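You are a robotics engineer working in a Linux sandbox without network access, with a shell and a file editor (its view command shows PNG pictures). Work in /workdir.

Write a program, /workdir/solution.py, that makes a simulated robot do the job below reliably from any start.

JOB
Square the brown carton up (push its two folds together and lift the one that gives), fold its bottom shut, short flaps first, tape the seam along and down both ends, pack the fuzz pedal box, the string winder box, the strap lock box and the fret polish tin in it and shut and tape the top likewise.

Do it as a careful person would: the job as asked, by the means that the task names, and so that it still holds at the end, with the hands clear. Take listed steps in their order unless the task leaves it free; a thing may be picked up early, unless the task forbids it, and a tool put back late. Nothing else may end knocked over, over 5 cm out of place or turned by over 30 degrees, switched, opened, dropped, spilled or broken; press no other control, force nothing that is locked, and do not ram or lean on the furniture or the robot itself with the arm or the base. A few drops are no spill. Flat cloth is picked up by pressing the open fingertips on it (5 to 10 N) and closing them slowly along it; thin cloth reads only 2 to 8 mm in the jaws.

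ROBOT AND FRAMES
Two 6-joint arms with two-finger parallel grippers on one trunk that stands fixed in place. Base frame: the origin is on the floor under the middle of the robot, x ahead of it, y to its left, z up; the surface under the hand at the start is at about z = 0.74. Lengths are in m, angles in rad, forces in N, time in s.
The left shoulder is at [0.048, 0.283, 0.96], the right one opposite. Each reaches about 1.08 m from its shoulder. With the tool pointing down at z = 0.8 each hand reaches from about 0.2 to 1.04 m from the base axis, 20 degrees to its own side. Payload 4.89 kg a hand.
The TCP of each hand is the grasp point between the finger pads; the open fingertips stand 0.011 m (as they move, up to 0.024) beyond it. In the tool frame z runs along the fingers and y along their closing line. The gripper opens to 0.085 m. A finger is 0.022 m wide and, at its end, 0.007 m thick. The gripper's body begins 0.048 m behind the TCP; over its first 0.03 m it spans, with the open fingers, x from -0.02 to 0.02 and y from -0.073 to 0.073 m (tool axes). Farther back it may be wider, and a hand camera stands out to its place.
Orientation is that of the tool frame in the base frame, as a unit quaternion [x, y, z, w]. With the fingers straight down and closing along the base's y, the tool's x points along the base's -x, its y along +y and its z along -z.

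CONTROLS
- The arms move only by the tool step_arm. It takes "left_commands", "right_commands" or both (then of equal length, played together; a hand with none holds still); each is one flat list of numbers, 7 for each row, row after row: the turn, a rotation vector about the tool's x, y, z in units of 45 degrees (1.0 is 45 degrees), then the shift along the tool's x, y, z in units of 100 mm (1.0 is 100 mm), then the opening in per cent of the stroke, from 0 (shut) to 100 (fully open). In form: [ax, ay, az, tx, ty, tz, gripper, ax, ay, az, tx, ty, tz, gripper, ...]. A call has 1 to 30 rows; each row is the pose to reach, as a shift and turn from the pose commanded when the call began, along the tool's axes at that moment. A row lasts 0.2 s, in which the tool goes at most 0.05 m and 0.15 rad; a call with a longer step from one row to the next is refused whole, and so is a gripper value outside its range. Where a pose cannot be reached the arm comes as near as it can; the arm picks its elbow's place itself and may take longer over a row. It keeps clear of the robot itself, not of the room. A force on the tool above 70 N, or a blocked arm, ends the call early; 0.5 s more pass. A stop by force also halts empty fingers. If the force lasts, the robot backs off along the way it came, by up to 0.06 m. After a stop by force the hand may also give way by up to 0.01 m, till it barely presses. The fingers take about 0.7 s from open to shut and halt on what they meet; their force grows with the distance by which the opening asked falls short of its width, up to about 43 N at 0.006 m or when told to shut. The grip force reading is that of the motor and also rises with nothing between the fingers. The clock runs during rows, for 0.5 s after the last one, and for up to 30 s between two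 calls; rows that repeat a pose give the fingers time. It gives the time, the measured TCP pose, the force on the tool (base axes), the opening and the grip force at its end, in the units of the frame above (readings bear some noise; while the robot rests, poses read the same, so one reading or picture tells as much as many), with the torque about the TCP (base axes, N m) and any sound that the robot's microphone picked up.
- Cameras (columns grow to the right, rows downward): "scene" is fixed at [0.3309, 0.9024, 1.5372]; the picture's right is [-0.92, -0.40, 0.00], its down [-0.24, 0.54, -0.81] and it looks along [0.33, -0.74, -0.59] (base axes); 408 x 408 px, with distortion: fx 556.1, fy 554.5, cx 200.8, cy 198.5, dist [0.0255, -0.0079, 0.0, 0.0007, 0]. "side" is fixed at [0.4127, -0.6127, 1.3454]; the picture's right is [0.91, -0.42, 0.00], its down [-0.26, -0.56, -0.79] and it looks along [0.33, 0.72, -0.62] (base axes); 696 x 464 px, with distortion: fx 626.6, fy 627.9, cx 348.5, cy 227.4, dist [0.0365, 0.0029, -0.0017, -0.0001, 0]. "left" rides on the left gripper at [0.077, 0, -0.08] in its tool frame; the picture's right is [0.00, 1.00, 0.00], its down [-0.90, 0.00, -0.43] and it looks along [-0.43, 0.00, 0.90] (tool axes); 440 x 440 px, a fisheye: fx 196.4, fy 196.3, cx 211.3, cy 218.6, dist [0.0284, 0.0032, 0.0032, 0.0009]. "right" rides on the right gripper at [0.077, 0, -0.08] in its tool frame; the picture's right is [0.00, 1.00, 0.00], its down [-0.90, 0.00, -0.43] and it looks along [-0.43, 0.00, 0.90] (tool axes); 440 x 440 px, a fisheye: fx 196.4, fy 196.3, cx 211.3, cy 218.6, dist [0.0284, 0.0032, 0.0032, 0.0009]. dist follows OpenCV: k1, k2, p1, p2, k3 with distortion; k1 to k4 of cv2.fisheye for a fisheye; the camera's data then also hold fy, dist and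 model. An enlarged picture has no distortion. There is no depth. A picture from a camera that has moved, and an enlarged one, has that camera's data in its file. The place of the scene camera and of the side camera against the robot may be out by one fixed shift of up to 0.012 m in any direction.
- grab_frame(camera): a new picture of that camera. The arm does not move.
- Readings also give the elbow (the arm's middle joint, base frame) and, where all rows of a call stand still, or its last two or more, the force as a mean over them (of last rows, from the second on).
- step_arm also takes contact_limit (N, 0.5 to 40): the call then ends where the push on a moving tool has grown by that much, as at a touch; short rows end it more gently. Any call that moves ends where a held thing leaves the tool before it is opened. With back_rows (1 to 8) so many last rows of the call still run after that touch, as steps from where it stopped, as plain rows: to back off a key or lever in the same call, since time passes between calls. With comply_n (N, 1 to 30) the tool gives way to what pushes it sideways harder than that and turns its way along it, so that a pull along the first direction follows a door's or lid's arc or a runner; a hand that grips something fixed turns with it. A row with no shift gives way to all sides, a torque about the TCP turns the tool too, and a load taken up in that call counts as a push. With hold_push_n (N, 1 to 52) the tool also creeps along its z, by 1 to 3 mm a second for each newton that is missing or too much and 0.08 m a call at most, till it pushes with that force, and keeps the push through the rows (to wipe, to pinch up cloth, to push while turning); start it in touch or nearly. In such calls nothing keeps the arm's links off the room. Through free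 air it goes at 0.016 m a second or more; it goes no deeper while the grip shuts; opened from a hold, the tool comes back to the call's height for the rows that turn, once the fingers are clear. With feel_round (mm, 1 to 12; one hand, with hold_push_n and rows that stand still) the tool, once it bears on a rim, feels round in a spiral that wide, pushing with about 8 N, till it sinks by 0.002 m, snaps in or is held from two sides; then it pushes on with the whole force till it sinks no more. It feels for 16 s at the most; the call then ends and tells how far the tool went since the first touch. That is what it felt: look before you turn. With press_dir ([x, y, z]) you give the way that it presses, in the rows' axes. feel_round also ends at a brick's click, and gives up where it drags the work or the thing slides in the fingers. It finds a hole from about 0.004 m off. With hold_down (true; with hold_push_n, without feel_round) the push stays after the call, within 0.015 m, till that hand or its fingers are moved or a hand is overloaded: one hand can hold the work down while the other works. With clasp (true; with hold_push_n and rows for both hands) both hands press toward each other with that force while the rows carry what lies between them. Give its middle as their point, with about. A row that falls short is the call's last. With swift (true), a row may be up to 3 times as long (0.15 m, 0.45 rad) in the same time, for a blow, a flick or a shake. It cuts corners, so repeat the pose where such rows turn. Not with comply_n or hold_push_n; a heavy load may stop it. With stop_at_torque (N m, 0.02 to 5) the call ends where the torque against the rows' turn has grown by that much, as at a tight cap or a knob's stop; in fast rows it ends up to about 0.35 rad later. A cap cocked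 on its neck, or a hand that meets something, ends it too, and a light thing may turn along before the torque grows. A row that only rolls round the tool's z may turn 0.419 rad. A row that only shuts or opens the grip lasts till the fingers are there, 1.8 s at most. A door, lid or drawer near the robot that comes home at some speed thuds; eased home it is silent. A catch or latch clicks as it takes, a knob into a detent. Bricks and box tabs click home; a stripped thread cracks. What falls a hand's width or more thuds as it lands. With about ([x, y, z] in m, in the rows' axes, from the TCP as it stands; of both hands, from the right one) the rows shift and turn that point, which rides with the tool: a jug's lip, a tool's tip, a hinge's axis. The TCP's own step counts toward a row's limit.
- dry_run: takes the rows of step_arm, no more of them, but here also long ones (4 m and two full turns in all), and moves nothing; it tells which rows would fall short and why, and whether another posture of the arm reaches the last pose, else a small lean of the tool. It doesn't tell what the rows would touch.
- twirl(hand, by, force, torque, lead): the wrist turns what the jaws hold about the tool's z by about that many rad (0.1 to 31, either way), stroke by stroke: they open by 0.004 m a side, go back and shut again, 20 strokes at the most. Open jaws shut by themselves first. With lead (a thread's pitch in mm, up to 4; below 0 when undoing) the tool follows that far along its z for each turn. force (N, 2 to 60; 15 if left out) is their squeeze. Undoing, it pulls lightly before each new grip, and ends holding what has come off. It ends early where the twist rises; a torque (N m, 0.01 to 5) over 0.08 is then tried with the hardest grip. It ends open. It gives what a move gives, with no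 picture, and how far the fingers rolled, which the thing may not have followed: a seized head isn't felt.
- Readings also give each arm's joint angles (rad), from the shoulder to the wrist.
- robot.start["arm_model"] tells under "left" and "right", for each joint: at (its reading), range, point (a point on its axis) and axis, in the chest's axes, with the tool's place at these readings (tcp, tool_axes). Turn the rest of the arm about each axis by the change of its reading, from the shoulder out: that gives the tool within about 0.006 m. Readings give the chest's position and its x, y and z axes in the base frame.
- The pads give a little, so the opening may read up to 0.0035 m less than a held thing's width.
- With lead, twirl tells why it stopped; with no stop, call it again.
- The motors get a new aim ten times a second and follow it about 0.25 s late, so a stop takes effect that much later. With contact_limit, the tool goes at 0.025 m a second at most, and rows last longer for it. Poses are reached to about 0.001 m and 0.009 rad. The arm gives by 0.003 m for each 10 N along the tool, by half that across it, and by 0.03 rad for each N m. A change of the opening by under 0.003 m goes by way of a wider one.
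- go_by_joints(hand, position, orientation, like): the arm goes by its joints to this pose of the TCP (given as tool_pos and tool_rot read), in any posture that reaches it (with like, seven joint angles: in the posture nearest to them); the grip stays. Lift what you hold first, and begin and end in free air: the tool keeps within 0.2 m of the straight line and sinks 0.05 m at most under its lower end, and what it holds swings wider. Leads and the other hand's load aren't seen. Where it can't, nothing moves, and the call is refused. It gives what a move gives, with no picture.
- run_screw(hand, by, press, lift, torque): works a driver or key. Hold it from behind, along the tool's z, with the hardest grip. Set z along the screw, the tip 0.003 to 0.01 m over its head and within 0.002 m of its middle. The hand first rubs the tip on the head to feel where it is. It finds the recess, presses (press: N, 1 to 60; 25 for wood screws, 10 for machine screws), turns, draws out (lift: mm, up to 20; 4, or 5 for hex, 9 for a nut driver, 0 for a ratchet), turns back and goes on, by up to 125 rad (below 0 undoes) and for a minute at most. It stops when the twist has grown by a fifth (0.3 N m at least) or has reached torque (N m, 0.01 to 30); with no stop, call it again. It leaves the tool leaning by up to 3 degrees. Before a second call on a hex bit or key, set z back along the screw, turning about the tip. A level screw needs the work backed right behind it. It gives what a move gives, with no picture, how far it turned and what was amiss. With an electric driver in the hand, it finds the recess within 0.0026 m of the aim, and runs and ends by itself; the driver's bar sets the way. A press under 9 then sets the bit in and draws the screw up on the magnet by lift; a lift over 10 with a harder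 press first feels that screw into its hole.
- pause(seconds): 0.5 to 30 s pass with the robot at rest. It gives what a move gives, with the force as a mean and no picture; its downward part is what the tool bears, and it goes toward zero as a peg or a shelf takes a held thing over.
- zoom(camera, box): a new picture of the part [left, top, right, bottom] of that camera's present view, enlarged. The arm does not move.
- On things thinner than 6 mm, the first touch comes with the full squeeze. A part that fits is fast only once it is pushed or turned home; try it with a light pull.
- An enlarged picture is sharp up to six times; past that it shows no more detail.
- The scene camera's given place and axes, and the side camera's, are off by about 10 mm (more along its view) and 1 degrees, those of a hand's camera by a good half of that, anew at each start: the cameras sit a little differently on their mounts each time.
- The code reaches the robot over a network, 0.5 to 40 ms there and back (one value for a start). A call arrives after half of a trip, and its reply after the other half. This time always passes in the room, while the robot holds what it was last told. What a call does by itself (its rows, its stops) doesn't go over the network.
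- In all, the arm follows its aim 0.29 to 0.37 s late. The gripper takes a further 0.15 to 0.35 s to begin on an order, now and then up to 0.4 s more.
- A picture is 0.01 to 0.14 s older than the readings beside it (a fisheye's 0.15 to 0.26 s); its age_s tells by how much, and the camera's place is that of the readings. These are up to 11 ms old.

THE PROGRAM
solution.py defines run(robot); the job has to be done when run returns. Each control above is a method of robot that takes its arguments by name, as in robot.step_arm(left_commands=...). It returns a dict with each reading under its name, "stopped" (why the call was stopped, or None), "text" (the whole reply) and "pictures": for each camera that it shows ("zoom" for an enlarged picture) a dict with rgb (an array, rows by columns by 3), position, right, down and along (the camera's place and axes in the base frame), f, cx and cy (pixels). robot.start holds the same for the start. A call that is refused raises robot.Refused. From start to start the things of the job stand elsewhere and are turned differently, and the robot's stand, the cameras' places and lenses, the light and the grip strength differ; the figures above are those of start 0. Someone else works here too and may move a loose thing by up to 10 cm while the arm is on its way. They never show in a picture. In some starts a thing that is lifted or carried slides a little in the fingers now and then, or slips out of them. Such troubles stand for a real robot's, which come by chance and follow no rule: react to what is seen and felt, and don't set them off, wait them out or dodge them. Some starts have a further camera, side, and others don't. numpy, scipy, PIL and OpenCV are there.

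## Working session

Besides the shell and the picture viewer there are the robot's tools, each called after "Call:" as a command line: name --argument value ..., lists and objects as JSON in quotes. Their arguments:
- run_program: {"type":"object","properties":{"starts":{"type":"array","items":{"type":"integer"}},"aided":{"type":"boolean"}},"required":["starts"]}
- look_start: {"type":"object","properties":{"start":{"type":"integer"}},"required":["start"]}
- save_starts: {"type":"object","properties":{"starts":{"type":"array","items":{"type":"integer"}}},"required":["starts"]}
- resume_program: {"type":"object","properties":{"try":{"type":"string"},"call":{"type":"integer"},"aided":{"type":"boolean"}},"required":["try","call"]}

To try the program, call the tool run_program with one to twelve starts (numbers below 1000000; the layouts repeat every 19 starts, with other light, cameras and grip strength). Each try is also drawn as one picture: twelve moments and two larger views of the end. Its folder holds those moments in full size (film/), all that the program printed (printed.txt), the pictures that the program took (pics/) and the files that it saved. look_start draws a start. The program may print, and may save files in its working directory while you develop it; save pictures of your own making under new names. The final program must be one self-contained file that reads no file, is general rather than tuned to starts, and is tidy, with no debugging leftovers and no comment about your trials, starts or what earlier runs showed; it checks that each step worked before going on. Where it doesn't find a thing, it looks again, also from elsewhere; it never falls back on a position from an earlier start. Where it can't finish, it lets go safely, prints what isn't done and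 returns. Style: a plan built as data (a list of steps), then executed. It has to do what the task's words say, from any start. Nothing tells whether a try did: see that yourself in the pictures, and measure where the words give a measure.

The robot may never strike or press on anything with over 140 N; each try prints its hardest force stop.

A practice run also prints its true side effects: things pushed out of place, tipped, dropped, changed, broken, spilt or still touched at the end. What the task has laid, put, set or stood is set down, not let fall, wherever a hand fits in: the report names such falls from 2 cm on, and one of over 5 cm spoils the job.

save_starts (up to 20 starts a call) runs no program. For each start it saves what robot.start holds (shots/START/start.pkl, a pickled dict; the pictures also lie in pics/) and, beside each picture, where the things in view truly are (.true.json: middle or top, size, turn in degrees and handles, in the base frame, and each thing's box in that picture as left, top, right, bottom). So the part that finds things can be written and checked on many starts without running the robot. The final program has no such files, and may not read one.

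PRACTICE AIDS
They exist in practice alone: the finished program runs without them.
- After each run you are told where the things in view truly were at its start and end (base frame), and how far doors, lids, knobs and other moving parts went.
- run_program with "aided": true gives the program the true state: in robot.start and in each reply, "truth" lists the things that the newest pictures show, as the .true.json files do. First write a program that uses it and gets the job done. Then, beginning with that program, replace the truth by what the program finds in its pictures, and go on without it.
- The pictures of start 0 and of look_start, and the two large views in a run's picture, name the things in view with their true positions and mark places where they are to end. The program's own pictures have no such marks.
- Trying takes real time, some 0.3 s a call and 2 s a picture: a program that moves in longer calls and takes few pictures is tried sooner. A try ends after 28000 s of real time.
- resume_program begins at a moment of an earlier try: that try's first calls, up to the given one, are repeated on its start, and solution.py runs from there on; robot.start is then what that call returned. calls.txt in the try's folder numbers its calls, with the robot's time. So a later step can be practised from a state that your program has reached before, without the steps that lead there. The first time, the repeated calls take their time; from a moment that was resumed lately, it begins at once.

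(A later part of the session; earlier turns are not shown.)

```bash
cd /workdir; cat src/a_base.py
```

```text
"""Square up a flat carton, shut and tape its bottom, pack it, shut and tape its top."""
import re
from collections import namedtuple
from itertools import product

import cv2
import numpy as np
from scipy.spatial.transform import Rotation

X, Y, Z = np.eye(3)
HANDS = ("left", "right")
SIDE = {"left": 1, "right": -1}
BENCH = 0.74


class Trouble(Exception):
    """A step did not come out as it should."""


# ---------------------------------------------------------------- poses (4 x 4, angles in degrees)

def sin(deg):
    return np.sin(np.radians(deg))


def cos(deg):
    return np.cos(np.radians(deg))


def unit(v):
    return np.asarray(v, float) / np.linalg.norm(v)


def wrap(deg, period=360):
    return (deg + period / 2) % period - period / 2


def shift(*v):
    T = np.eye(4)
    T[:3, 3] = np.hstack(v)
    return T


def turn(axis, deg):
    T = np.eye(4)
    T[:3, :3] = cv2.Rodrigues(unit(axis) * np.radians(deg))[0]
    return T


def axes(x, y):
    T = np.eye(4)
    T[:3, :3] = np.column_stack([x, y, np.cross(x, y)])
    return T


def on_bench(x, y, yaw):
    return shift(x, y, BENCH) @ turn(Z, yaw)


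def at(T, p):
    return np.asarray(p, float) @ T[:3, :3].T + T[:3, 3]


def inv(T):
    return np.linalg.inv(T)


def raised(T, by):
    return shift(0, 0, by) @ T


def backed(T, by):
    return T @ shift(0, 0, -by)


def azimuth(v):
    return np.degrees(np.arctan2(v[1], v[0]))


def yaw_of(T):
    return azimuth(T[:3, 0])


def rotvec(T):
    return Rotation.from_matrix(T[:3, :3]).as_rotvec()


def blend(A, B, s):
    T = shift(A[:3, 3] * (1 - s) + B[:3, 3] * s)
    T[:3, :3] = A[:3, :3] @ cv2.Rodrigues(rotvec(inv(A) @ B) * s)[0]
    return T


def apart(A, B):
    """Distance (m) and angle (rad) between two poses."""
    D = inv(A) @ B
    return np.linalg.norm(D[:3, 3]), np.linalg.norm(rotvec(D))


def upright(camera, lean=0, toward=None):
    """Fingers down, the camera at that azimuth; then the hand's top leans toward another."""
    toward = camera if toward is None else toward
    return turn([-sin(toward), cos(toward), 0], lean) @ turn(Z, camera) @ axes(X, -Y)


def tip(grip):
    """How far the fingertips stand beyond the TCP at this opening (per cent)."""
    return np.interp(grip, [0, 20, 40, 60, 80, 100], [.024, .0237, .0225, .020, .0163, .011])


def place(point, attitude, local=(0, 0, 0)):
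    """The pose with this attitude whose point `local` lies at `point`."""
    return shift(point) @ attitude @ shift(-np.asarray(local, float))


# ---------------------------------------------------------------- the arms' reach

JOINT_RANGE = np.array([[-2.967, 2.967], [-1.658, 1.955], [-1, 2.862],
                        [-1.152, 4.765], [0.15, 2.967], [-3.054, 3.054]])


def shoulder(hand):
    return np.array([0.06, 0.42 * SIDE[hand], 0.96])


def joints(hand, T):
    """The joint angles for a TCP pose, and the reach (m) that is left."""
    s, along = SIDE[hand], T[:3, 2]
    wrist = T[:3, 3] - 0.242 * along - shoulder(hand)
    heading = np.arctan2(wrist[1], wrist[0]) + s * np.arcsin(min(1, 0.134 / np.hypot(*wrist[:2])))
    ahead = np.array([np.cos(heading), np.sin(heading), 0])
    across = np.cross(Z, ahead)
    link = unit(np.cross(along, across))
    a, b = (wrist - 0.1 * link) @ ahead, (wrist - 0.1 * link)[2]
    elbow = np.arccos(np.clip((a * a + b * b - .425 ** 2 - .392 ** 2) / (2 * .425 * .392), -1, 1))
    lift = np.arctan2(a, b) - np.arctan2(.392 * np.sin(elbow), .425 + .392 * np.cos(elbow))
    pitch = (lift + elbow + np.pi / 2 - np.arctan2(link @ ahead, link[2]) + 1.335) % (2 * np.pi) - 1.335
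    bend = np.arccos(np.clip(-s * along @ across, -1, 1))
    roll = -s * np.arctan2(link @ T[:3, 1], -link @ T[:3, 0])
    return np.array([-s * heading, lift, elbow, pitch, bend, roll]), 0.8168 - np.hypot(a, b)


def slack(hand, T):
    """Reach (m) left at a pose; a joint's room counts 0.1 m to the radian. Below 0: out of reach."""
    q, reach = joints(hand, T)
    return min(reach, 0.1 * np.minimum(q - JOINT_RANGE[:, 0], JOINT_RANGE[:, 1] - q).min())


def drawn_in(hand, T):
    """The pose, moved level toward the shoulder as far as it takes to be in reach."""
    inward = unit((shoulder(hand) - T[:3, 3]) * [1, 1, 0])
    for gone in np.arange(0, 0.4, 0.01):
        if joints(hand, shift(inward * gone) @ T)[1] > 0.012:
            break
    return shift(inward * gone) @ T


def easiest(hand, options):
    """Of several lists of poses, the first that is well in reach, else the least bad."""
    return max(options, key=lambda poses: min(0.012, *(slack(hand, T) for T in poses)))


def swing(hand, A, B):
    """Poses from A to B that roll the wrist the way round that its range allows."""
    pivot = np.cross(A[:3, 2], B[:3, 2]) + [1e-9, 0, 0]
    tilt = np.degrees(np.arctan2(np.linalg.norm(pivot), A[:3, 2] @ B[:3, 2]))
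    short = yaw_of(inv(turn(pivot, tilt) @ A) @ B)
    wanted = np.degrees(joints(hand, B)[0][5] - joints(hand, A)[0][5]) * -SIDE[hand]
    roll = min((short, short - 360, short + 360), key=lambda r: abs(r - wanted))
    return [shift(blend(A, B, s)[:3, 3]) @ turn(pivot, tilt * s) @ shift(-A[:3, 3]) @ A @ turn(Z, roll * s)
            for s in np.linspace(0, 1, 7)[1:]]


# ---------------------------------------------------------------- moving

class Arms:
    """Moves both hands through poses in the base frame and keeps their latest readings."""

    def __init__(self, robot):
        self.robot = robot
        self.reply = robot.start
        self.heard = ""
        self.holding = set()
        self.aim = {h: self.pose(h) for h in HANDS}
        self.grip = {h: min(100.0, self.gap(h) / 0.00085) for h in HANDS}

    def pose(self, hand):
        T = shift(self.reply[hand + "_tool_pos"])
        T[:3, :3] = Rotation.from_quat(self.reply[hand + "_tool_rot"]).as_matrix()
        return T

    def force(self, hand):
        return np.array(self.reply.get(hand + "_mean force", self.reply[hand + "_ft_force"]))

    def gap(self, hand):
        return self.reply[hand + "_finger_gap"]

    def play(self, rows, **options):
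        """Send rows of (pose, opening) for each hand. False if they were cut short."""
        done, total = 0, len(next(iter(rows.values())))
        while done < total:
            part = {h: r[done:done + 30] for h, r in rows.items()}
            commands = {}
            for h in part:
                steps = [(inv(self.aim[h]) @ T, grip) for T, grip in part[h]]
                commands[h + "_commands"] = [float(v) for D, grip in steps
                                             for v in (*rotvec(D) / (np.pi / 4), *D[:3, 3] * 10, grip)]
            self.reply = self.robot.step_arm(**commands, **options)
            self.heard += " ".join(ln for ln in self.reply["text"].split("\n") if ln.startswith("heard"))
            cut = bool(self.reply["stopped"]) or "short" in self.reply["text"]
            for h in part:
                goal, self.grip[h] = part[h][-1]
                self.aim[h] = self.pose(h) if cut else goal
            parted = re.search(r"row (\d+) \((\w+) hand\): the held thing left", self.reply["text"])
            if parted and parted[2] not in self.holding:
                left_over = {h: r[done + int(parted[1]) - 1:] for h, r in rows.items()}
                return self.move(**{h: r[0][0] for h, r in left_over.items()}) and self.play(left_over, **options)
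            if cut:
                return False
            done += 30
        return True

    def move(self, left=None, right=None, grips=None, speed=0.1, rate=0.5, rest=0, **options):
        """Go through a pose or a list of poses with either hand or both (m/s, rad/s)."""
        grips = grips or {}
        ways = {}
        for h, way in zip(HANDS, (left, right)):
            if way is not None or h in grips:
                way = [self.aim[h]] if way is None else [way] if isinstance(way, np.ndarray) else list(way)
                ways[h] = [self.aim[h]] + way
        rows = {h: [] for h in ways}
        for k in range(1, max(map(len, ways.values()))):
            legs = {h: (w[min(k - 1, len(w) - 1)], w[min(k, len(w) - 1)]) for h, w in ways.items()}
            need = max(max(d / speed, a / rate) for d, a in (apart(*leg) for leg in legs.values()))
            n = max(1, int(np.ceil(need / 0.2 - 1e-6)))
            for h in ways:
                rows[h] += [(blend(*legs[h], (i + 1) / n), grips.get(h, self.grip[h])) for i in range(n)]
        return self.play({h: r + r[-1:] * rest for h, r in rows.items()}, **options)

    def must(self, *args, **options):
        if not self.move(*args, **options):
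            raise Trouble("a move was cut short: %s" % (self.reply["stopped"] or "out of reach"))

    def travel(self, left=None, right=None, grips=None):
        """Go through free air, and take the poses reached there as the new aims."""
        ways = {}
        for h, goals in zip(HANDS, (left, right)):
            if goals is not None:
                stops = [self.aim[h]] + ([goals] if isinstance(goals, np.ndarray) else list(goals))
                ways[h] = [T for A, B in zip(stops, stops[1:]) for T in swing(h, A, B)]
        self.must(**ways, grips=grips, speed=0.2, rate=0.7, rest=2)
        for h in ways:
            self.aim[h] = self.pose(h)

    def nudge(self, hand, *offset, **options):
        return self.move(**{hand: shift(*offset) @ self.aim[hand]}, **options)

    def touch(self, hand, goal, limit=3):
        """Creep toward a pose. True if something was met on the way."""
        return not self.move(**{hand: goal}, speed=0.012, contact_limit=limit) and bool(self.reply["stopped"])

    def rub(self, hand, poses, way, newtons, speed=0.02, rest=0, **options):
        """Go through the poses while pushing that way. The aim leaves out how far the arm crept to do so."""
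        self.must(**{hand: poses}, speed=speed, rate=0.25, rest=rest, hold_push_n=newtons,
                  press_dir=[float(v) for v in unit(way) @ self.aim[hand][:3, :3]], **options)

    def lean_on(self, hand, newtons):
        """Press down, and keep pressing till the hand is moved again."""
        self.rub(hand, self.aim[hand], -Z, newtons, rest=12, hold_down=True)

    def fingers(self, hand, grip):
        self.move(grips={hand: grip}, rest=5)
```

```bash
cd /workdir; cat src/b_model.py src/c_eyes.py
```

```text
# ---------------------------------------------------------------- the things of the job

LENGTH, WIDTH, CARD = 0.200, 0.140, 0.0035      # the carton inside, and the card's thickness
FLAP = 0.071
HINGE = {"near": 0.0465, "far": 0.0465, "left": 0.0505, "right": 0.0505}    # from the walls' middle
LYING = axes(Y, -Z)                             # the tube on its side, bottom end toward the robot


class Carton(namedtuple("Carton", "stance x y yaw skew near far left right", defaults=[0.0] * 5)):
    """How the carton stands, how far it is out of square, and how far its upper flaps are folded in.

    It rests on its "side" (flat at a skew of 90), on its open "flaps", on an "end" or on its "bottom".
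    """

    def base(self):
        return on_bench(self.x, self.y, self.yaw)

    def frame(self):
        """The middle of the walls; x runs along the seam and z toward the upper flaps."""
        if self.stance == "side":
            return self.base() @ shift(0, -WIDTH / 2 * sin(self.skew), CARD + WIDTH / 2 * cos(self.skew)) @ LYING
        if self.stance == "end":
            return self.base() @ shift(0, 0, LENGTH / 2 + CARD) @ turn(Y, -90)
        return self.base() @ shift(0, 0, HINGE["left"] + (FLAP if self.stance == "flaps" else CARD / 2))

    def top(self):
        """The middle of the outer face of the upper flaps, once they are shut."""
        return self.frame() @ shift(0, 0, HINGE["left"] + CARD / 2)

    def wall(self, name):
        """The middle of a wall, with x outward."""
        s = 1 if name in ("far", "left") else -1
        if name in ("near", "far"):
            middle, heading = s * LENGTH / 2 * X, 90 - 90 * s - self.skew
        else:
            middle, heading = s * WIDTH / 2 * np.array([sin(self.skew), cos(self.skew), 0]), 90 * s
        return self.frame() @ shift(middle) @ turn(Z, heading) @ shift(CARD / 2, 0, 0)

    def crease(self, name):
        return self.wall(name) @ shift(0, 0, HINGE[name])

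    def panels(self):
        """Walls and flaps as (pose, half sizes)."""
        under = 0 if self.stance in ("side", "flaps") else 90
        out = []
        for name, hinge in HINGE.items():
            F = self.wall(name)
            half = (WIDTH if name in ("near", "far") else LENGTH) / 2
            out.append((F, np.array([CARD / 2, half, hinge])))
            for end, fold in ((1, getattr(self, name)), (-1, under)):
                leaf = shift(0, 0, end * hinge) @ turn(Y, -end * fold) @ shift(0, 0, end * FLAP / 2)
                out.append((F @ leaf, np.array([CARD / 2, half - 0.003, FLAP / 2])))
        return out

    def height(self):
        return {"side": WIDTH * cos(self.skew) + 0.01, "flaps": 0.243, "end": 0.207, "bottom": 0.174}[self.stance]


# Each has its place in the carton: `x` along the seam, in the left (1) or the right (-1) row.
Item = namedtuple("Item", "name size round hue x row")
FUZZ = Item("fuzz pedal box", (0.105, 0.055, 0.042), False, 280, 0.040, 1)
WINDER = Item("string winder box", (0.100, 0.040, 0.030), False, 212, 0.042, -1)
STRAP = Item("strap lock box", (0.070, 0.046, 0.026), False, 22, -0.054, -1)
TIN = Item("fret polish tin", (0.051, 0.051, 0.030), True, 125, -0.045, 1)
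ITEMS = (FUZZ, WINDER, STRAP, TIN)

# The gun's frame lies in its handle, with x toward the roller and z up as it rests on the bench.
GUN_HALF = 0.029
ROLL, ROLL_RADIUS = np.array([0.134, 0.0245, 0.0]), 0.055
ROLLER, ROLLER_RADIUS = np.array([0.235, -0.0335, 0.0]), 0.012
GUN_GIVE = np.array([0.00035, 0.0016, 0.0016])      # m per N at the roller
GUN_GRASP = shift(0.03, 0, 0.002) @ turn(Y, -45) @ axes(-X, Y)


def gun_on(x, z, facing, lead, newtons):
    """The gun, heading for -x with its handle leading by `lead`, and its roller bearing on (x, 0, z).

    The surface there faces that far up from +x. The pose allows for how the arm gives to the push.
    """
    normal, attitude = np.array([cos(facing), 0, sin(facing)]), turn(Y, -lead) @ axes(-Z, X)
    give = at(attitude, GUN_GIVE * (newtons * normal @ attitude[:3, :3]))
    return place([x, 0, z] + ROLLER_RADIUS * normal - give, attitude, ROLLER)


# ---------------------------------------------------------------- where the hands take hold

def fold_stop(flat, lean, squeeze):
    """Left hand: the fingertips' edge behind the left fold, their heels just off the bench."""
    return flat @ place([0, LENGTH / 2 - squeeze, 0.022 * sin(lean)], upright(90, lean), [-0.011, 0, tip(40)])


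def fold_lift(flat, opened, squeeze, height=0.0):
    """Right hand: the fingertips' edge in the right fold, which takes it up along its arc."""
    y, z = -LENGTH / 2 - WIDTH * cos(opened) + squeeze, 0.004 + height + WIDTH * sin(opened)
    return flat @ place([0, y, z], upright(-90, 12), [-0.011, 0, tip(30)])


def fold_push(flat, opened, squeeze):
    """Right hand: the fingers' sides on the raised fold, leaning over it so as to keep the carton down."""
    lean = np.interp(opened, [30, 85], [0, 42])
    reach, proud = WIDTH - squeeze, CARD * max(sin(lean), sin(opened - lean))
    y, z = -LENGTH / 2 - reach * cos(opened) - proud * cos(lean), CARD + reach * sin(opened) + proud * sin(lean)
    return flat @ place([0, y, z], upright(-90, lean, 90), [-0.011, 0, tip(30) - 0.008])


def clasp(hand, half, lean, squeeze):
    """Two fingertips on a side wall, in a frame between the walls with y through them."""
    s = SIDE[hand]
    return place([0, s * (half - squeeze), 0], turn(Y, -60) @ upright(90 * s, lean), [-0.011, 0, tip(60)])


def riding(crease, fold, attitude, hold=0.055):
    """Shut fingertips that take a flap along by its edge, and end on its face `hold` from the crease."""
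    along, out = np.array([-sin(fold), 0, cos(fold)]), np.array([cos(fold), 0, sin(fold)])
    slope = attitude[:3, 2] @ along
    if slope < 0:
        press = np.interp(-slope, [0.2, 0.7], [0, 0.004])
        return crease @ place(along * (FLAP - press) + out * CARD / 2 * sin(fold), attitude, [0, 0, tip(0)])
    corner = min(product((-0.011, 0.011), (-0.007, 0.007), [tip(0)]), key=lambda c: attitude[:3, :3] @ c @ out)
    radius = np.interp(slope, [0, 0.5], [FLAP - 0.011, hold])
    return crease @ place(along * radius + out * CARD / 2, attitude, [corner[0], 0, tip(0)])


# ---------------------------------------------------------------- seeing

class View:
    """A picture without distortion, and the pose of the camera that took it."""

    def __init__(self, hand, picture, tool):
        self.hand, self.tool, self.rgb = hand, tool, picture["rgb"]
        self.given = camera_pose(picture)
        self.f, self.centre = picture["f"], np.array([picture["cx"], picture["cy"]])


def camera_pose(picture):
    right = unit(picture["right"])
    return shift(picture["position"]) @ axes(right, unit(np.cross(picture["along"], right)))


class Eyes:
    """Finds the things of the job with the two hand cameras."""

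    def __init__(self, arms):
        self.arms = arms
        start = arms.reply["pictures"]
        self.lens = {h: (start[h]["f"], np.array([start[h]["cx"], start[h]["cy"]])) for h in HANDS}
        self.mount = {h: inv(arms.pose(h)) @ camera_pose(start[h]) for h in HANDS}

    def facing(self, target, eye, camera=180):
        """The TCP pose with the camera at `eye`, at that azimuth from the fingers, and the target in clear view."""
        away = np.subtract(eye, target)
        slant = np.degrees(np.arctan2(np.hypot(*away[:2]), away[2]))
        attitude = upright(0, 0.7 * slant, azimuth(away)) @ turn(Z, -camera)
        return place(eye, attitude, self.mount["left"][:3, 3])

    def picture(self, hand, target, radius):
        """An enlarged picture of what lies within `radius` of the target."""
        f, centre = self.lens[hand]
        p = at(inv(self.arms.pose(hand) @ self.mount[hand]), target)
        middle = centre + f * np.arctan2(np.hypot(*p[:2]), p[2]) * unit(p[:2])
        half = min(f * np.arctan(radius / np.linalg.norm(p)), 170)
        middle = np.clip(middle, half, 440 - half)
        reply = self.arms.robot.zoom(camera=hand, box=[int(v) for v in (*(middle - half), *(middle + half))])
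        return View(hand, reply["pictures"]["zoom"], self.arms.pose(hand))
```

```bash
cd /workdir; cat src/d_job.py
```

```text
# ---------------------------------------------------------------- the job

SEAM_YAW = -13          # suits both arms while the gun is drawn along the seam


class Job:
    def __init__(self, robot):
        self.arms = Arms(robot)
        self.eyes = Eyes(self.arms)
        self.edge = None            # x of the bench's near edge
        self.lane = None            # y of the free strip between the gun and the things to pack
        self.carton = None
        self.gun = None             # where it lies, or lay
        self.in_hand = None         # the right TCP in the gun's frame while it is held
        self.items = {}             # where those lie that are still to be packed

    # ---- getting about

    def route(self, hand, goal):
        """Poses that lead to the goal over the top of the carton."""
        level = BENCH + max(0.13, self.carton.height() + 0.06)
        ends = (self.arms.aim[hand], goal)
        return [drawn_in(hand, raised(T, max(0, level - T[2, 3]))) for T in ends] + [goal]

    def go(self, left=None, right=None, grips=None):
        goals = {h: self.route(h, T) for h, T in zip(HANDS, (left, right)) if T is not None}
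        self.arms.travel(**goals, grips=grips)

    def lookout(self, hand):
        """Where a hand waits, with the carton in its camera's view."""
        s, c = SIDE[hand], self.carton
        target = np.array([*c.frame()[:2, 3], BENCH + c.height() - 0.05])
        return drawn_in(hand, self.eyes.facing(target, target + [-0.12, 0.19 * s, 0.25]))

    def park(self, *hands):
        self.go(**{h: self.lookout(h) for h in hands})

    def inspect(self, hands=HANDS, **expected):
        """Look at the carton, which should now be as given."""
        self.carton = self.carton._replace(**expected)
        self.park(*hands)
        self.carton = self.eyes.carton(self.carton, hands)

    # ---- squaring up

    def survey(self):
        self.arms.travel(**{h: self.eyes.facing([0.75, y, BENCH], [0.55, 1.4 * y + 0.1, 1.2])
                            for h, y in zip(HANDS, (0.05, -0.3))})
        self.edge, self.carton, self.gun, self.items = self.eyes.bench()
        self.lane = self.gun[1, 3] + 0.333

    def draw_clear(self):
        """Slide the flat carton to where both hands have room at its folds."""
        arms, goal = self.arms, on_bench(self.edge + 0.07, self.lane, 0)
        flat = self.carton.base()
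        tips = {}
        for hand, y in zip(HANDS, (0.05, -0.16)):
            toward = azimuth(shoulder(hand) - at(flat, [0, y, 0]))
            tips[hand] = easiest(hand, [[F @ place([0, y, 0.012], upright(180, lean, toward), [0, 0, tip(0)])
                                         for F in (flat, goal)] for lean in (0, 10, 20, 30)])
        self.go(**{h: raised(tips[h][0], 0.015) for h in HANDS}, grips=dict.fromkeys(HANDS, 0))
        for hand in HANDS:
            if not arms.touch(hand, raised(tips[hand][0], -0.014)):
                raise Trouble("the fingers did not meet the flat carton")
            arms.nudge(hand, 0, 0, -0.003, speed=0.02)
        arms.must(**{h: [blend(flat, goal, s) @ inv(flat) @ arms.aim[h] for s in (0.33, 0.67, 1)] for h in HANDS},
                  speed=0.05, rest=2)
        self.inspect(x=goal[0, 3], y=goal[1, 3], yaw=0)

    def calibrate(self):
        """Learn how the hand cameras sit from several views of the flat carton."""
        middle = self.carton.frame()[:3, 3]
        views = []
        for hand in HANDS:
            s = SIDE[hand]
            for offset, camera in (([-0.12, 0.14 * s, 0.27], 180), ([-0.03, 0.10 * s, 0.24], 75 * s),
                                   ([-0.10, -0.02 * s, 0.24], -100 * s)):
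                self.go(**{hand: drawn_in(hand, self.eyes.facing(middle, middle + offset, camera))})
                views.append(self.eyes.picture(hand, middle, 0.23))
            self.park(hand)
        self.carton = self.eyes.calibrate(self.carton, views)

    def part_layers(self):
        """Push the two folds together and lift the right one, which is the one that gives."""
        arms, flat = self.arms, self.carton.base()
        wide = {"left": fold_stop(flat, 8, -0.008), "right": fold_lift(flat, 2, -0.01)}
        self.go(**{h: raised(wide[h], 0.02) for h in HANDS}, grips={"left": 40, "right": 30})
        arms.must(**wide, speed=0.04, rest=2)
        arc = ((2, 0.005), (9.5, 0.005), (9.5, 0.008), (18, 0.006), (30, 0.003))
        arms.must(left=[fold_stop(flat, 8, push) for _, push in arc], right=[fold_lift(flat, *a) for a in arc],
                  speed=0.015, rest=2)
        if arms.force("left")[1] > 16:
            raise Trouble("the right fold did not give")
        arc = ((38, 0.003), (45, 0.002), (35, -0.002), (25, -0.004), (15, -0.008), (15, -0.015))
        arms.must(left=[fold_stop(flat, 8, push) for push in (0.002, 0.002, 0, 0, 0, -0.008)],
                  right=[fold_lift(flat, *a) for a in arc], speed=0.035)
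        self.inspect(skew=74)

    def raise_walls(self):
        """Push the right fold on till the walls stand, and bend them past square, as they spring back."""
        arms, flat, rest = self.arms, self.carton.base(), 90 - self.carton.skew
        wide = {"left": fold_stop(flat, 24, -0.01), "right": fold_push(flat, rest, -0.012)}
        self.go(**{h: raised(wide[h], 0.02) for h in HANDS}, grips={"left": 40, "right": 30})
        arms.must(**wide, speed=0.04)
        slid = {a: flat @ shift(0, np.interp(a, [35, 75], [0, -0.03]), 0) for a in np.linspace(rest, 88, 10)}
        arms.must(left=[fold_stop(F, 24, np.interp(a, [25, 70], [0.003, -0.002])) for a, F in slid.items()],
                  right=[fold_push(F, a, 0.004) for a, F in slid.items()], speed=0.04, rest=2)
        self.carton = self.carton._replace(x=slid[88][0, 3], y=slid[88][1, 3], skew=2)
        arms.travel(left=[shift(0, 0.03, 0.06) @ arms.aim["left"], shift(-0.08, 0.18, 0) @ self.lookout("left")])
        self.overbend()

    def overbend(self):
        arms, flat = self.arms, self.carton.base()
        arms.must(right=[fold_push(flat, a, np.interp(a, [110, 135], [0.005, 0.003])) for a in np.linspace(92, 136, 8)],
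                  speed=0.04, rest=30)
        if DEBUG: log([t['now'] for t in arms.reply['truth'] if 'wall' in t['name']])
        arms.must(right=[fold_push(flat, a, np.interp(a, [80, 130], [-0.008, 0])) for a in range(130, 70, -8)], speed=0.06)
        self.inspect(y=self.carton.y + 0.015, skew=2)

    # ---- turning the carton

    def quarter_turn(self, half, offset, after):
        """Clasp the carton's sides and tip its near end up, so that it comes to stand at `after`."""
        arms, start = self.arms, self.carton.frame()
        corners = np.vstack([at(inv(start) @ P, half_size * list(product((-1, 1), repeat=3)))
                             for P, half_size in self.carton.panels()])
        grip = shift(start[:3, 3]) @ turn(Z, self.carton.yaw) @ shift(offset)
        carried = []
        for s in np.linspace(0, 1, 9):
            T = turn(Z, (after[2] - self.carton.yaw) * s) @ turn(grip[:3, 1], 90 * s) @ shift(-start[:3, 3]) @ start
            x, y = start[:2, 3] * (1 - s) + np.array(after[:2]) * s
            carried.append(shift(x, y, BENCH + 0.012 - at(T, corners)[:, 2].min()) @ T @ inv(start) @ grip)
        lean = {"left": 45, "right": 40}
        wide = {h: grip @ clasp(h, half, lean[h], -0.018) for h in HANDS}
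        self.go(**{h: shift(0, 0.02 * SIDE[h], 0.05) @ wide[h] for h in HANDS}, grips=dict.fromkeys(HANDS, 60))
        arms.travel(**wide)
        arms.must(**{h: grip @ clasp(h, half, lean[h], 0.005) for h in HANDS}, speed=0.03, rest=3)
        arms.must(**{h: [T @ clasp(h, half, lean[h], 0.005) for T in carried] for h in HANDS}, rate=0.3, rest=2)
        down = raised(carried[-1], -0.014)
        arms.must(**{h: down @ clasp(h, half, lean[h], 0.005) for h in HANDS}, speed=0.02, rest=2)
        arms.must(**{h: [down @ clasp(h, half, lean[h], -0.012), raised(down, 0.04) @ clasp(h, half, lean[h], -0.04)]
                     for h in HANDS}, speed=0.05)

    def stand_up(self):
        x = self.edge + 0.115
        self.quarter_turn(LENGTH / 2 + CARD, [0, 0, 0.02], (x, self.lane, 0))
        self.carton = Carton("flaps", x, self.lane, -90)
        self.inspect()

    def tip_over(self, stance):
        after = (self.edge + 0.11, self.lane, 0)
        self.quarter_turn(WIDTH / 2 + CARD, [-0.02 * (stance == "bottom"), 0, 0], after)
        self.carton = Carton(stance, *after)
        self.inspect()

    def slide_to(self, x, y, yaw):
        """Pinch the upright long flap on the right and slide the carton by it."""
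        arms, c = self.arms, self.carton
        options = []
        for camera, lean in product((-90, 90), (0, 15, 30)):
            pinch = inv(c.base()) @ c.crease("right") @ turn(Y, -c.right) @ place(
                [0, 0, FLAP - 0.012], upright(camera, lean, -90))
            options.append([blend(c.base(), on_bench(x, y, yaw), s) @ pinch for s in np.linspace(0, 1, 7)])
        way = easiest("right", options)
        self.go(right=raised(way[0], 0.05), grips={"right": 45})
        arms.must(right=way[0], speed=0.06)
        arms.fingers("right", 0)
        arms.must(right=[raised(T, 0.002) for T in way] + way[-1:], speed=0.06, rate=0.4, rest=2)
        arms.fingers("right", 30)
        arms.nudge("right", 0, 0, 0.05)
        self.inspect(x=x, y=y, yaw=yaw)

    def set_for_taping(self):
        self.slide_to(self.edge + 0.125, self.lane, SEAM_YAW)

    def set_for_packing(self):
        room = min(T[1, 3] - item.size[0] / 2 for item, T in self.items.items()) - WIDTH / 2 - 0.045
        self.slide_to(np.clip(0.67, self.edge + 0.05, self.edge + 0.1), min(room, self.lane + 0.08), 0)
        self.arms.travel(right=shift(0, -0.12, 0) @ self.arms.aim["right"])

    # ---- folding

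    def ride(self, hand, name, folds, attitudes, hold=0.055):
        """Take a flap by its edge and fold it in along its arc."""
        crease = self.carton.crease(name)
        way = easiest(hand, [[riding(crease, a, attitude(a), hold) for a in folds] for attitude in attitudes])
        self.go(**{hand: backed(way[0], 0.02)}, grips={hand: 0})
        if not self.arms.touch(hand, backed(way[0], -0.006)):
            raise Trouble("the fingers missed the %s flap" % name)
        self.arms.must(**{hand: way}, speed=0.04, rest=2)

    def fold_short(self, name):
        folds = np.linspace(getattr(self.carton, name), 120, 17)
        self.ride("right", name, folds, [lambda a, k=k: upright(180 * (name == "far"), k) for k in (5, 15, 25)], 0.05)
        self.arms.nudge("right", 0, 0, 0.08)
        self.inspect(**{name: 62}, skew=0)

    def fold_long(self):
        arms = self.arms
        c = self.carton
        spread = c.top() @ place([0, -0.04, -0.004], upright(-90), [0, 0, tip(100)])
        self.go(right=raised(spread, 0.06), grips={"right": 100})
        arms.must(right=raised(spread, -0.003), speed=0.04, rest=2)
        outward = [lambda a, k=k: upright(0, np.interp(a, [0, 55], [k, max(35, k + 5)])) for k in (20, 30, 40)]
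        self.ride("left", "left", np.linspace(c.left, 90, 16), outward, 0.04)
        arms.lean_on("left", 12)
        arms.nudge("right", 0, 0, 0.11)
        self.ride("right", "right", np.linspace(c.right, 90, 16), outward)
        arms.must(**{h: shift(0, 0.04 * SIDE[h], 0.06) @ arms.aim[h] for h in HANDS}, speed=0.05)
        self.inspect(near=85, far=85, left=43, right=43)

    # ---- taping

    def take_gun(self):
        arms = self.arms
        self.go(right=self.eyes.facing(at(self.gun, ROLL * 0.6), at(self.gun, ROLL * 0.6) + [-0.1, 0, 0.28]),
                grips={"right": 80})
        self.gun = self.eyes.gun(self.gun)
        grasp = self.gun @ GUN_GRASP
        self.go(right=backed(grasp, 0.07))
        arms.must(right=grasp, speed=0.06)
        arms.fingers("right", 0)
        self.in_hand = GUN_GRASP
        arms.must(right=raised(grasp, 0.06), speed=0.06)

    def put_gun_back(self):
        arms = self.arms
        grasp = self.gun @ self.in_hand
        arms.travel(right=[raised(grasp, 0.25), raised(grasp, 0.02)])
        arms.touch("right", raised(grasp, -0.008), 3)
        arms.fingers("right", 70)
        arms.must(right=backed(arms.aim["right"], 0.07))
        self.in_hand = None

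    def gun_at(self, *station):
        return self.seam @ gun_on(*station) @ self.in_hand

    def roll(self, stations, speed=0.02, rest=0):
        """Roll the gun through stations on one face of the carton, keeping up the push of the last."""
        facing, _, newtons = stations[-1][2:]
        way = self.seam[:3, :3] @ [-cos(facing), 0, -sin(facing)]
        self.arms.rub("right", [self.gun_at(*s) for s in stations], way, newtons, speed, rest)
        if DEBUG: log('   roller', fm(at(inv(self.seam) @ self.arms.pose('right') @ inv(self.in_hand), ROLLER)*1000,1))

    def settle(self, x, z, facing, lead, newtons):
        """The roller bears on the face through (x, z): take that face's place from where the roller is."""
        normal = np.array([cos(facing), 0, sin(facing)])
        contact = at(inv(self.seam) @ self.arms.pose("right") @ inv(self.in_hand), ROLLER) - ROLLER_RADIUS * normal
        error = normal * ((contact - [x, 0, z]) @ normal)
        self.seam = self.seam @ shift(error)
        self.arms.aim["right"] = self.gun_at(*(contact - error)[::2], facing, lead, newtons)
        if DEBUG: log('   settle', fm(error*1000,1))

    def tape(self):
        arms, top, gun = self.arms, self.carton.top(), self.gun_at
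        self.seam = top
        wall = LENGTH / 2 + CARD
        straddle = easiest("left", [[raised(top, dz) @ place([-0.06, 0, 0], upright(180, k), [0.011, 0, tip(68)])
                                     for dz in (0.075, 0)] for k in (35, 45)])
        self.go(left=straddle[0], grips={"left": 68})
        arms.must(left=straddle[1], speed=0.04)
        arms.lean_on("left", 24)
        above = gun(wall + 0.018, 0.05, 0, 13, 0)
        arms.travel(right=[raised(self.gun, 0.25) @ self.in_hand, shift(0, -0.1, 0) @ above, above])
        if DEBUG: self.eyes.picture("left", at(above @ inv(self.in_hand), ROLL), 0.15); self.eyes.keep('held', in_hand=self.in_hand, right=arms.pose('right'))
        arms.travel(right=gun(wall + 0.014, -0.05, 0, 13, 0))
        if not arms.touch("right", gun(wall - 0.012, -0.05, 0, 13, 0), 2.5):
            raise Trouble("the roller did not meet the far wall")
        self.settle(wall, 0, 0, 13, 1)
        self.roll([(wall, -0.05, 0, 13, 6)], rest=8)
        self.roll([(wall, -0.012, 0, 15, 6)], 0.012, 2)
        arms.must(right=[gun(wall, -0.003, 0, 17, 5), gun(wall - 0.002, -0.002, 45, 18, 5), gun(wall - 0.012, 0, 90, 18, 5)],
                  speed=0.012, rate=0.2, rest=2)
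        self.roll([(wall - 0.012, 0, 90, 18, 8)], rest=3)
        self.roll([(0.05, 0, 90, 5, 8)])
        self.roll([(0, 0, 90, 0, 8)], rest=4)
        self.settle(0, 0, 90, 0, 8)
        side = top @ place([0, 0.058, 0], upright(105, 45), [0.011, 0, tip(0)])
        arms.must(left=shift(-0.01, 0, 0.035) @ arms.aim["left"], speed=0.05)
        arms.travel(left=[shift(-0.04, 0.1, 0.02) @ arms.aim["left"], shift(0, 0.03, 0.04) @ side, raised(side, 0.012)],
                    grips={"left": 0})
        arms.must(left=side, speed=0.03)
        arms.lean_on("left", 24)
        self.roll([(-0.05, 0, 90, 10, 8)])
        self.roll([(-0.092, 0, 90, 26, 8)], 0.025, 2)
        arms.must(right=[gun(-wall - 0.003, 0, 90, 30, 5), gun(-wall - 0.003, 0, 135, 38, 2), gun(-wall - 0.003, -0.002, 180, 48, 0),
                         gun(-wall - 0.002, -0.009, 180, 56, 0)], speed=0.03, rate=0.2)
        self.roll([(-wall, -0.009, 180, 56, 6)], rest=8)
        self.roll([(-wall, -0.056, 180, 56, 6)], 0.012, 2)
        arms.heard = ""
        for lead in (48, 44, 41, 38, 35, 32):
            blade = max(0, 0.0256 * cos(lead) - 0.0118 * sin(lead) - ROLLER_RADIUS)
            arms.must(right=gun(-wall - blade, -0.056, 180, lead, 3), rate=0.2, rest=2)
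            if "snap" in arms.heard:
                break
        arms.must(right=[gun(-wall - 0.035, -0.056, 180, 45, 0), gun(-wall - 0.05, 0.06, 180, 30, 0)], speed=0.08)
        arms.travel(left=shift(0, 0.02, 0.05) @ arms.aim["left"], right=arms.aim["right"])
        self.carton = self.carton._replace(near=90, far=90, left=90, right=90)
        self.park("left")

    # ---- packing

    def pack(self, item):
        arms = self.arms
        spot = self.items[item][:3, 3]
        self.go(left=drawn_in("left", self.eyes.facing(spot, spot + [-0.1, 0.03, 0.26])))
        lying = self.eyes.item(item, self.items[item])
        grasp, way = packing_poses(item, lying, self.carton)
        opening = min(100, (item.size[1] + 0.024) / 0.00085)
        self.go(left=backed(grasp, 0.06), grips={"left": opening})
        arms.must(left=grasp, speed=0.06)
        arms.fingers("left", 0)
        arms.must(left=raised(grasp, 0.05), speed=0.08)
        self.go(left=way[0])
        arms.must(left=way[1:], speed=0.07, rest=2)
        arms.touch("left", raised(way[-1], -0.016), 2)
        arms.fingers("left", (item.size[1] + 0.006) / 0.00085)
        arms.must(left=way[::-1], speed=0.07)
        del self.items[item]
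        self.inspect(["left"])


def packing_poses(item, lying, carton):
    """Where the left hand takes an item, and the way on which it lowers it into its corner.

    The knuckles only just fit between the long flaps, so the hand keeps them in the middle
    and tilts to bring the item to its side.
    """
    _, width, height = item.size
    floor = carton.base() @ shift(0, 0, 2 * CARD)
    tips = max(0.009, height - 0.02)
    x, far = item.x, item.x > 0
    y = item.row * (WIDTH / 2 - 0.004 - max(width / 2 * cos(20), (width / 2 + 0.014) * cos(20) - (tips + 0.007) * sin(20)))
    tilted = floor @ shift(x, y, 0.01 + width / 2 * sin(20)) @ turn(X, 20 * item.row)
    options = []
    for lean in (12, 18, 24) if far else (0,) if item.round else (0, 5):
        off = 0 if far else max(0, -0.043 + 0.14 * sin(lean) - x)
        hold = place([off, 0, tips + 0.011 * sin(lean)], upright(180 * far, lean, 180), [0, 0, tip(55)])
        way = [floor @ shift(x, 0, z) @ hold for z in (0.18, 0.08)] + [raised(tilted @ hold, z) for z in (0.035, 0)]
        for yaw, roll in product(range(0, 360, 15 if item.round else 180), (0, -10, 10, -20, 20)):
            grasp = lying @ turn(Z, yaw) @ shift(0, 0, width / 2 * sin(abs(roll))) @ turn(X, roll) @ hold
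            options.append((abs(roll) + lean / 3, [grasp, backed(grasp, 0.06)] + way))
    best = easiest("left", [poses for _, poses in sorted(options, key=lambda option: option[0])])
    return best[0], best[2:]


def shutting(end):
    return [
        ("turn the carton for taping", Job.set_for_taping),
        ("fold the far short flap of the " + end, Job.fold_short, "far"),
        ("fold the near short flap of the " + end, Job.fold_short, "near"),
        ("fold the long flaps of the " + end, Job.fold_long),
        ("take the tape gun", Job.take_gun),
        ("tape the " + end, Job.tape),
        ("put the tape gun back", Job.put_gun_back),
    ]


PLAN = [
    ("look the bench over", Job.survey),
    ("slide the flat carton into the clear", Job.draw_clear),
    ("check the cameras", Job.calibrate),
    ("push the folds together and lift the one that gives", Job.part_layers),
    ("square the carton up", Job.raise_walls),
    ("stand it bottom up", Job.stand_up),
    *shutting("bottom"),
    ("tip the carton on its end", Job.tip_over, "end"),
    ("tip it on its bottom", Job.tip_over, "bottom"),
    ("slide it toward the things to pack", Job.set_for_packing),
    *(("pack the " + item.name, Job.pack, item) for item in ITEMS),
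    *shutting("top"),
]


def run(robot):
    job = Job(robot)
    for what, step, *args in PLAN:
        step(job, *args)
```

```bash
cd /workdir; cat dv/harness.py
```

```text
# ================================================================ development only
import pickle as _pk, base64 as _b64, sys as _sys, traceback as _tb, time as _time
from scipy.optimize import least_squares as _lsq
DEBUG = True
np.set_printoptions(precision=3, suppress=True, linewidth=200)
_log = open('log.txt', 'w')
def log(*a): _log.write(' '.join(map(str, a)) + '\n'); _log.flush()
def fm(v, n=0): return '(' + ','.join(f'{x:.{n}f}' for x in np.ravel(v)) + ')'
def fc(c): return f'{c.stance} {c.x*1000:.0f},{c.y*1000:.0f} y{c.yaw:.1f} s{c.skew:.1f} f{fm(c[5:])}'
def _line():
    f = _sys._getframe(); out = []
    while f:
        if f.f_code.co_filename == _line.__code__.co_filename and JOB0 <= f.f_lineno <= JOB1 and f.f_code.co_name not in ('go', 'park'):
            out.append(f'{f.f_code.co_name[:6]}:{f.f_lineno-JOB0+1}')
        f = f.f_back
    return out[0] if out else ''
_SKIP = ('time', 'tool_pos', 'tool_rot', 'ft_force', 'ft_torque', 'finger_gap', 'gripper_force', 'joint angles', 'elbow', 'chest position', 'chest axes', 'mean force', 'stops so far')
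class Spy:
    def __init__(s, robot, n):
        s.r = robot; s.n = n; s.start = robot.start; s.Refused = robot.Refused; s.truths = []; s.shots = []
    def __getattr__(s, name):
        f = getattr(s.r, name)
        def call(**kw):
            o = f(**kw); s.n += 1
            if name in ('zoom', 'grab_frame'):
                s.truths.append(o.get('truth')); s.shots.append(s.n)
            else:
                m = ''
                for h in HANDS:
                    if h + '_commands' in kw or name != 'step_arm':
                        F = o.get(h + '_mean force', o[h + '_ft_force'])
                        m += f" {h[0]}{fm(np.array(o[h+'_tool_pos'])*1000)} F{fm(F,1)} g{o[h+'_finger_gap']*1000:.0f}"
                log(f"[{s.n}] {_line()}{m}")
                for ln in o['text'].split('\n'):
                    if ln and ln.split(':')[0].replace('left_', '').replace('right_', '') not in _SKIP and 'joints allow' not in ln and 'still pressing' not in ln:
                        log('    >>', 'touch' if 'changed by as much as was asked' in ln else ln[:260])
            return o
        return call
def merged(truths):
    out = {}
    for tr in truths:
        for t in tr or []: out[t['name']] = t
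    return out
def true_carton(tr, g):
    walls = [t['centre'] for n, t in tr.items() if n == 'brown carton' or n.endswith(' wall')]
    flaps = [t for n, t in tr.items() if n.endswith(' flap')]
    if not walls: return None
    names = list(HINGE)
    def pts(c): return np.array([c.wall(n)[:3, 3] for n in names] + [at(c.wall(n), [0, 0, e * HINGE[n]]) for e in (1, -1) for n in names])
    P = np.array(walls + [t['pivot'] for t in flaps]); best = None
    for dyaw, dx, dy in [(0, 0, 0)] + list(product((-25, 0, 25), (-.04, .04), (-.04, .04))):
        c = g._replace(yaw=g.yaw + dyaw, x=g.x + dx, y=g.y + dy)
        for _ in range(3):
            D = np.linalg.norm(pts(c)[None] - P[:, None], axis=2); D[:len(walls), 4:] = 9; D[len(walls):, :4] = 9; k = D.argmin(1)
            mk = lambda v: g._replace(x=v[0], y=v[1], yaw=v[2], skew=v[3])
            r = _lsq(lambda v: np.r_[(pts(mk(v))[k] - P).ravel(), (v[3] - g.skew) * 1e-5], [c.x, c.y, c.yaw, c.skew], x_scale=[.01, .01, 5, 5]); c = mk(r.x)
        if best is None or r.cost < best[0]: best = (r.cost, c, k)
        if r.cost < 2e-5: break
    cost, c, k = best; low = {}
    for t, j in zip(flaps, k[len(walls):]):
        if j < 8: c = c._replace(**{names[j - 4]: t['now']})
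        else: low[names[j - 8][0]] = t['now']
    true_carton.note = f'rms{np.sqrt(2*cost/len(P))*1000:.1f} tilt{tr["brown carton"]["tilt"] if "brown carton" in tr else "?"} low{low}'
    return c
def true_gun(tr):
    t = tr.get('red tape gun')
    return t and shift(t['handles'][0]) @ turn(Z, t['yaw'])
def true_item(tr, i):
    t = tr.get(i.name)
    return t and on_bench(*t['centre'][:2], t['yaw'])
_RealEyes = Eyes
class Eyes(_RealEyes):
    def keep(s, kind, **d):
        spy = s.arms.robot; d.update(kind=kind, truth=merged(spy.truths), views=[dict(v.__dict__) for v in s.views], shots=spy.shots, mount=dict(s.mount))
        _pk.dump({k: tuple(v) if isinstance(v, tuple) else v for k, v in d.items()}, open(f'look_{spy.n:03d}.pkl', 'wb'))
        spy.truths = []; spy.shots = []; s.views = []; return d['truth']
    def picture(s, *a):
        v = _RealEyes.picture(s, *a); s.__dict__.setdefault('views', []).append(v); return v
    def bench(s):
        for h in HANDS: s.picture(h, [0.75, {'left': .05, 'right': -.3}[h], BENCH], 2)
        s.arms.robot.truths.append(s.arms.robot.start.get('truth')); tr = s.keep('bench')
        t = tr['brown carton']; c = Carton('side', *t['centre'][:2], t['yaw'] + 90, 88)
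        lay = min(LAYS, key=lambda l: abs(l['C'][0] - c.x) + abs(l['C'][1] - c.y) + abs(wrap(l['C'][2] - c.yaw)) * .002)
        dx, dy = lay['off']; items = {i: on_bench(*lay[i.name]) for i in ITEMS}
        gun = raised(on_bench(*lay.get('G', [.717 + dx, -.398 + dy, 8])), .029)
        log('   SEEN', fc(c), 'layout', LAYS.index(lay), 'gun', fm(gun[:3, 3], 3))
        return .6 + dx, c, gun, items
    def carton(s, g, hands):
        for h in hands: s.picture(h, g.frame()[:3, 3] + Z * (g.height() / 2 - .05) * (g.stance == 'flaps'), .23 if g.skew > 45 else .18)
        tr = s.keep('carton', guess=g); c = true_carton(tr, g)
        log('   GUESS', fc(g), '\n   TRUE ', fc(c), true_carton.note)
        for i in ITEMS:
            t = tr.get(i.name)
            if t and np.abs(at(inv(c.base()), t['centre'])[:2]).max() < .1: log('     in:', i.name[:6], fm(at(inv(c.base()), t['centre']) * 1000), f"y{wrap(t['yaw']-c.yaw,180):.0f} t{t['tilt']}")
        return c
    def calibrate(s, g, views): return true_carton(s.keep('calibrate', guess=g), g)
    def gun(s, g):
        s.picture('right', at(g, ROLL * .6), .2); return true_gun(s.keep('gun', guess=g))
    def item(s, i, g):
        s.picture('left', g[:3, 3], .15); return true_item(s.keep('item', guess=g, item=i), i)
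def _pack(job):
    d = {k: v for k, v in job.__dict__.items() if k not in ('arms', 'eyes')}
    d['carton'] = tuple(d['carton']); d['items'] = {i.name: T for i, T in d['items'].items()}
    if 'packed' in d: d['packed'] = {i.name: T for i, T in d['packed'].items()}
    return dict(job=d, aim=job.arms.aim, grip=job.arms.grip, eyes={k: v for k, v in job.eyes.__dict__.items() if k not in ('arms', 'views')})
def run(robot):
    st = _pk.loads(_b64.b64decode(STATE)) if STATE else None
    spy = Spy(robot, st['n'] if st else 0)
    if st:
        job = Job.__new__(Job); job.__dict__.update(st['job']); job.arms = Arms(spy); job.arms.aim = st['aim']; job.arms.grip = st['grip']
        job.eyes = Eyes.__new__(Eyes); job.eyes.__dict__.update(st['eyes']); job.eyes.arms = job.arms
        job.carton = Carton(*job.carton); job.items = {i: job.items[i.name] for i in ITEMS if i.name in job.items}
    else: job = Job(spy)
    t0 = _time.time()
    for k, (what, step, *args) in enumerate(PLAN):
        if k < (st['step'] if st else 0): continue
        if k > LAST: break
        log(f'== {k} {what} ({_time.time()-t0:.0f} s)')
        try: step(job, *args)
        except Exception:
            log(_tb.format_exc()[-700:]); return
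        _pk.dump(dict(_pack(job), n=spy.n, step=k + 1), open(f'state_{k+1:02d}.pkl', 'wb'))
    log(f'== end ({_time.time()-t0:.0f} s)')
```

```bash
cd /workdir; ls runs/045_start0 runs/045_start0/film; ls runs/045_start0/pics | tail -30; nproc; free -m; cat dv/mock.py | head -90
```

```text
runs/045_start0:
calls.txt
film
film.png
log.txt
look_182.pkl
look_185.pkl
look_198.pkl
look_200.pkl
look_211.pkl
look_213.pkl
look_226.pkl
look_228.pkl
look_242.pkl
look_251.pkl
look_259.pkl
look_267.pkl
look_283.pkl
look_285.pkl
look_295.pkl
pics
printed.txt
solution.py
state_16.pkl
state_17.pkl
state_18.pkl
state_19.pkl
state_20.pkl
state_21.pkl
state_22.pkl
state_23.pkl
state_24.pkl
state_25.pkl
state_26.pkl
state_27.pkl

runs/045_start0/film:
00_322s.png
01_361s.png
02_402s.png
03_428s.png
04_480s.png
05_533s.png
06_593s.png
07_665s.png
08_740s.png
09_786s.png
10_875s.png
11_946s.png
260_zoom.json
260_zoom.png
262_zoom.json
262_zoom.png
276_zoom.json
276_zoom.png
278_zoom.json
278_zoom.png
294_zoom.json
294_zoom.png
302_zoom.json
302_zoom.png
303_zoom.json
303_zoom.png
311_zoom.json
311_zoom.png
312_zoom.json
312_zoom.png
319_zoom.json
319_zoom.png
320_zoom.json
320_zoom.png
336_zoom.json
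336_zoom.png
337_zoom.json
337_zoom.png
339_zoom.json
339_zoom.png
350_zoom.json
350_zoom.png
2
               total        used        free      shared  buff/cache   available
Mem:            3984         269        3751          13         173        3715
Swap:              0           0           0
"""Runs the job on a robot that only follows its rows; reports reach and clearances."""
import sys, json, pickle
sys.path.insert(0,'/workdir')
import geo
for f in ('a_base','b_model','c_eyes','d_job'): exec(compile(open(f'/workdir/src/{f}.py').read(),f,'exec'))
DEBUG = False
np.set_printoptions(precision=3,suppress=True)
LAY=json.load(open('/workdir/layouts.json'))
class Fake:
    class Refused(Exception): pass
    def __init__(s,n):
        s.start=pickle.load(open(f'/workdir/shots/{n}/start.pkl','rb')); s.o=dict(s.start); s.rows=[]; s.calls=0; s.time=0
        s.T={}; s.g=dict(left=100,right=100)
        for h in HANDS:
            T=shift(s.o[h+'_tool_pos']); T[:3,:3]=Rotation.from_quat(s.o[h+'_tool_rot']).as_matrix(); s.T[h]=T
    def step_arm(s,**kw):
        s.calls+=1; T0=dict(s.T); R={h:np.reshape(kw[h+'_commands'],(-1,7)) for h in HANDS if h+'_commands' in kw}
        n=len(next(iter(R.values()))); s.time+=.2*n+.5; stop=None
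        if 'contact_limit' in kw and s.job.mock_touch: n=max(1,int(n*.6)); stop='touch'
        for i in range(n):
            for h,r in R.items():
                D=shift(r[i,3:6]/10); D[:3,:3]=cv2.Rodrigues(r[i,:3]*np.pi/4)[0]; T=T0[h]@D
                d,a=apart(s.T[h],T); assert d<=.0501 and a<=.1501,(d,a); s.T[h]=T; s.g[h]=r[i,6]
            s.rows.append((dict(s.T),dict(s.g),s.job.carton,s.job.in_hand,dict(s.job.items),list(R),sys._getframe(1)and line()))
        o=dict(s.o,stopped=stop,text='')
        for h in HANDS:
            o[h+'_tool_pos']=s.T[h][:3,3]; o[h+'_tool_rot']=Rotation.from_matrix(s.T[h][:3,:3]).as_quat(); o[h+'_ft_force']=[0,0,0]; o[h+'_finger_gap']=s.g[h]*.00085
        s.o=o; return o
def line():
    f=sys._getframe(); out=[]
    while f:
        if f.f_code.co_filename=='d_job' and f.f_code.co_name not in('go','park'): out.append(f.f_lineno)
        f=f.f_back
    return out[0]
class MockEyes(Eyes):
    def picture(s,*a): return None
    def bench(s):
        l=s.lay; dx,dy=l['off']; g=l.get('G',[.717+dx,-.398+dy,8])
        return .6+dx,Carton('side',*l['C'],88),on_bench(*g)@shift(0,0,GUN_HALF),{i:on_bench(*l[i.name]) for i in ITEMS}
    def carton(s,g,*a,**k): return g
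    def calibrate(s,g,*a): return g
    def gun(s,g,*a): return g
    def item(s,i,g,*a): return g
class MockArms(Arms):
    def touch(s,*a,**k):
        s.robot.job.mock_touch=True; r=Arms.touch(s,*a,**k); s.robot.job.mock_touch=False; return r
    def force(s,h): return np.array([0.,0,0])
Eyes0=Eyes; Eyes=MockEyes
def one(n,deep,only):
    r=Fake(n); job=Job(r); job.arms.__class__=MockArms; job.eyes.lay=LAY[n]; r.job=job; job.mock_touch=False
    if 'patch' in globals(): patch(job)
    room=geo.room(*LAY[n]['off']); out=[]
    for k,(what,step,*args) in enumerate(PLAN):
        r.rows=[]; step(job,*args); bad={}
        if only and k not in only: continue
        def note(key,v,txt=''):
            if key not in bad or v<bad[key][0]: bad[key]=(v,txt)
        prev={}
        for i,(T,g,c,held,items,moving,ln) in enumerate(r.rows):
            for h in moving:
                q,reach=joints(h,T[h]); m=np.minimum(q-JOINT_RANGE[:,0],JOINT_RANGE[:,1]-q)
                if reach<.006: note((ln,h[0],'reach'),reach)
                if m.min()<.06: note((ln,h[0],f'j{m.argmin()+1}'),m.min()/10)
                if h in prev and np.abs(q-prev[h]).max()>.6: note((ln,h[0],'JUMP'),0)
                prev[h]=q
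            if deep and (i%3==0 or i==len(r.rows)-1) and c is not None:
                B={h:geo.body(h,T[h],g[h]) for h in HANDS}
                if held is not None: B['right'].update(geo.gunbody(T['right']@inv(held)))
                obs=dict(room); obs.update({i.name[:6]:(P@shift(0,0,i.size[2]/2),np.array(i.size)/2) for i,P in items.items() if i not in args})
                if held is None: obs.update(roll=(job.gun@shift(ROLL),np.array([.055,.055,.029])),handle=(job.gun,np.array([.07,.011,.016])))
                for h in moving:
                    for d,a,b in geo.clear(B[h],obs,.008):
                        if not(b=='bench' and a in('pad','roll','roller','plate')) and not(b=='handle' and a=='pad'): note((ln,h[0],a+'/'+b),d)
                    if step in(Job.pack,Job.slide_to,Job.set_for_taping,Job.set_for_packing) or 1:
                        for d,a,b in geo.clear({k:v for k,v in B[h].items() if k not in('pad','roller','plate')},dict(enumerate(c.panels())),.002):
                            if step==Job.pack or 'C' in deep: note((ln,h[0],f'{a}/C{b}'),d)
                if np.linalg.norm(T['left'][:3,3]-T['right'][:3,3])<.45:
                    for d,a,b in geo.between(B['left'],B['right'],.02)[:1]: note((ln,'l',a+'/r.'+b),d)
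        if bad: print(f'{n:2d} {k:2d} {what[:18]:18s}',' '.join(f'{a}{b}:{c}{v*1000:+.0f}' for (a,b,c),(v,_) in bad.items())[:230])
    return r
if __name__=='__main__':
    ls=range(19) if sys.argv[1]=='all' else eval('['+sys.argv[1]+']')
    for n in ls: r=one(n,sys.argv[2] if len(sys.argv)>2 and sys.argv[2]!='-' else '',eval('['+sys.argv[3]+']') if len(sys.argv)>3 else None)
    print('calls',r.calls,'time',r.time)
```

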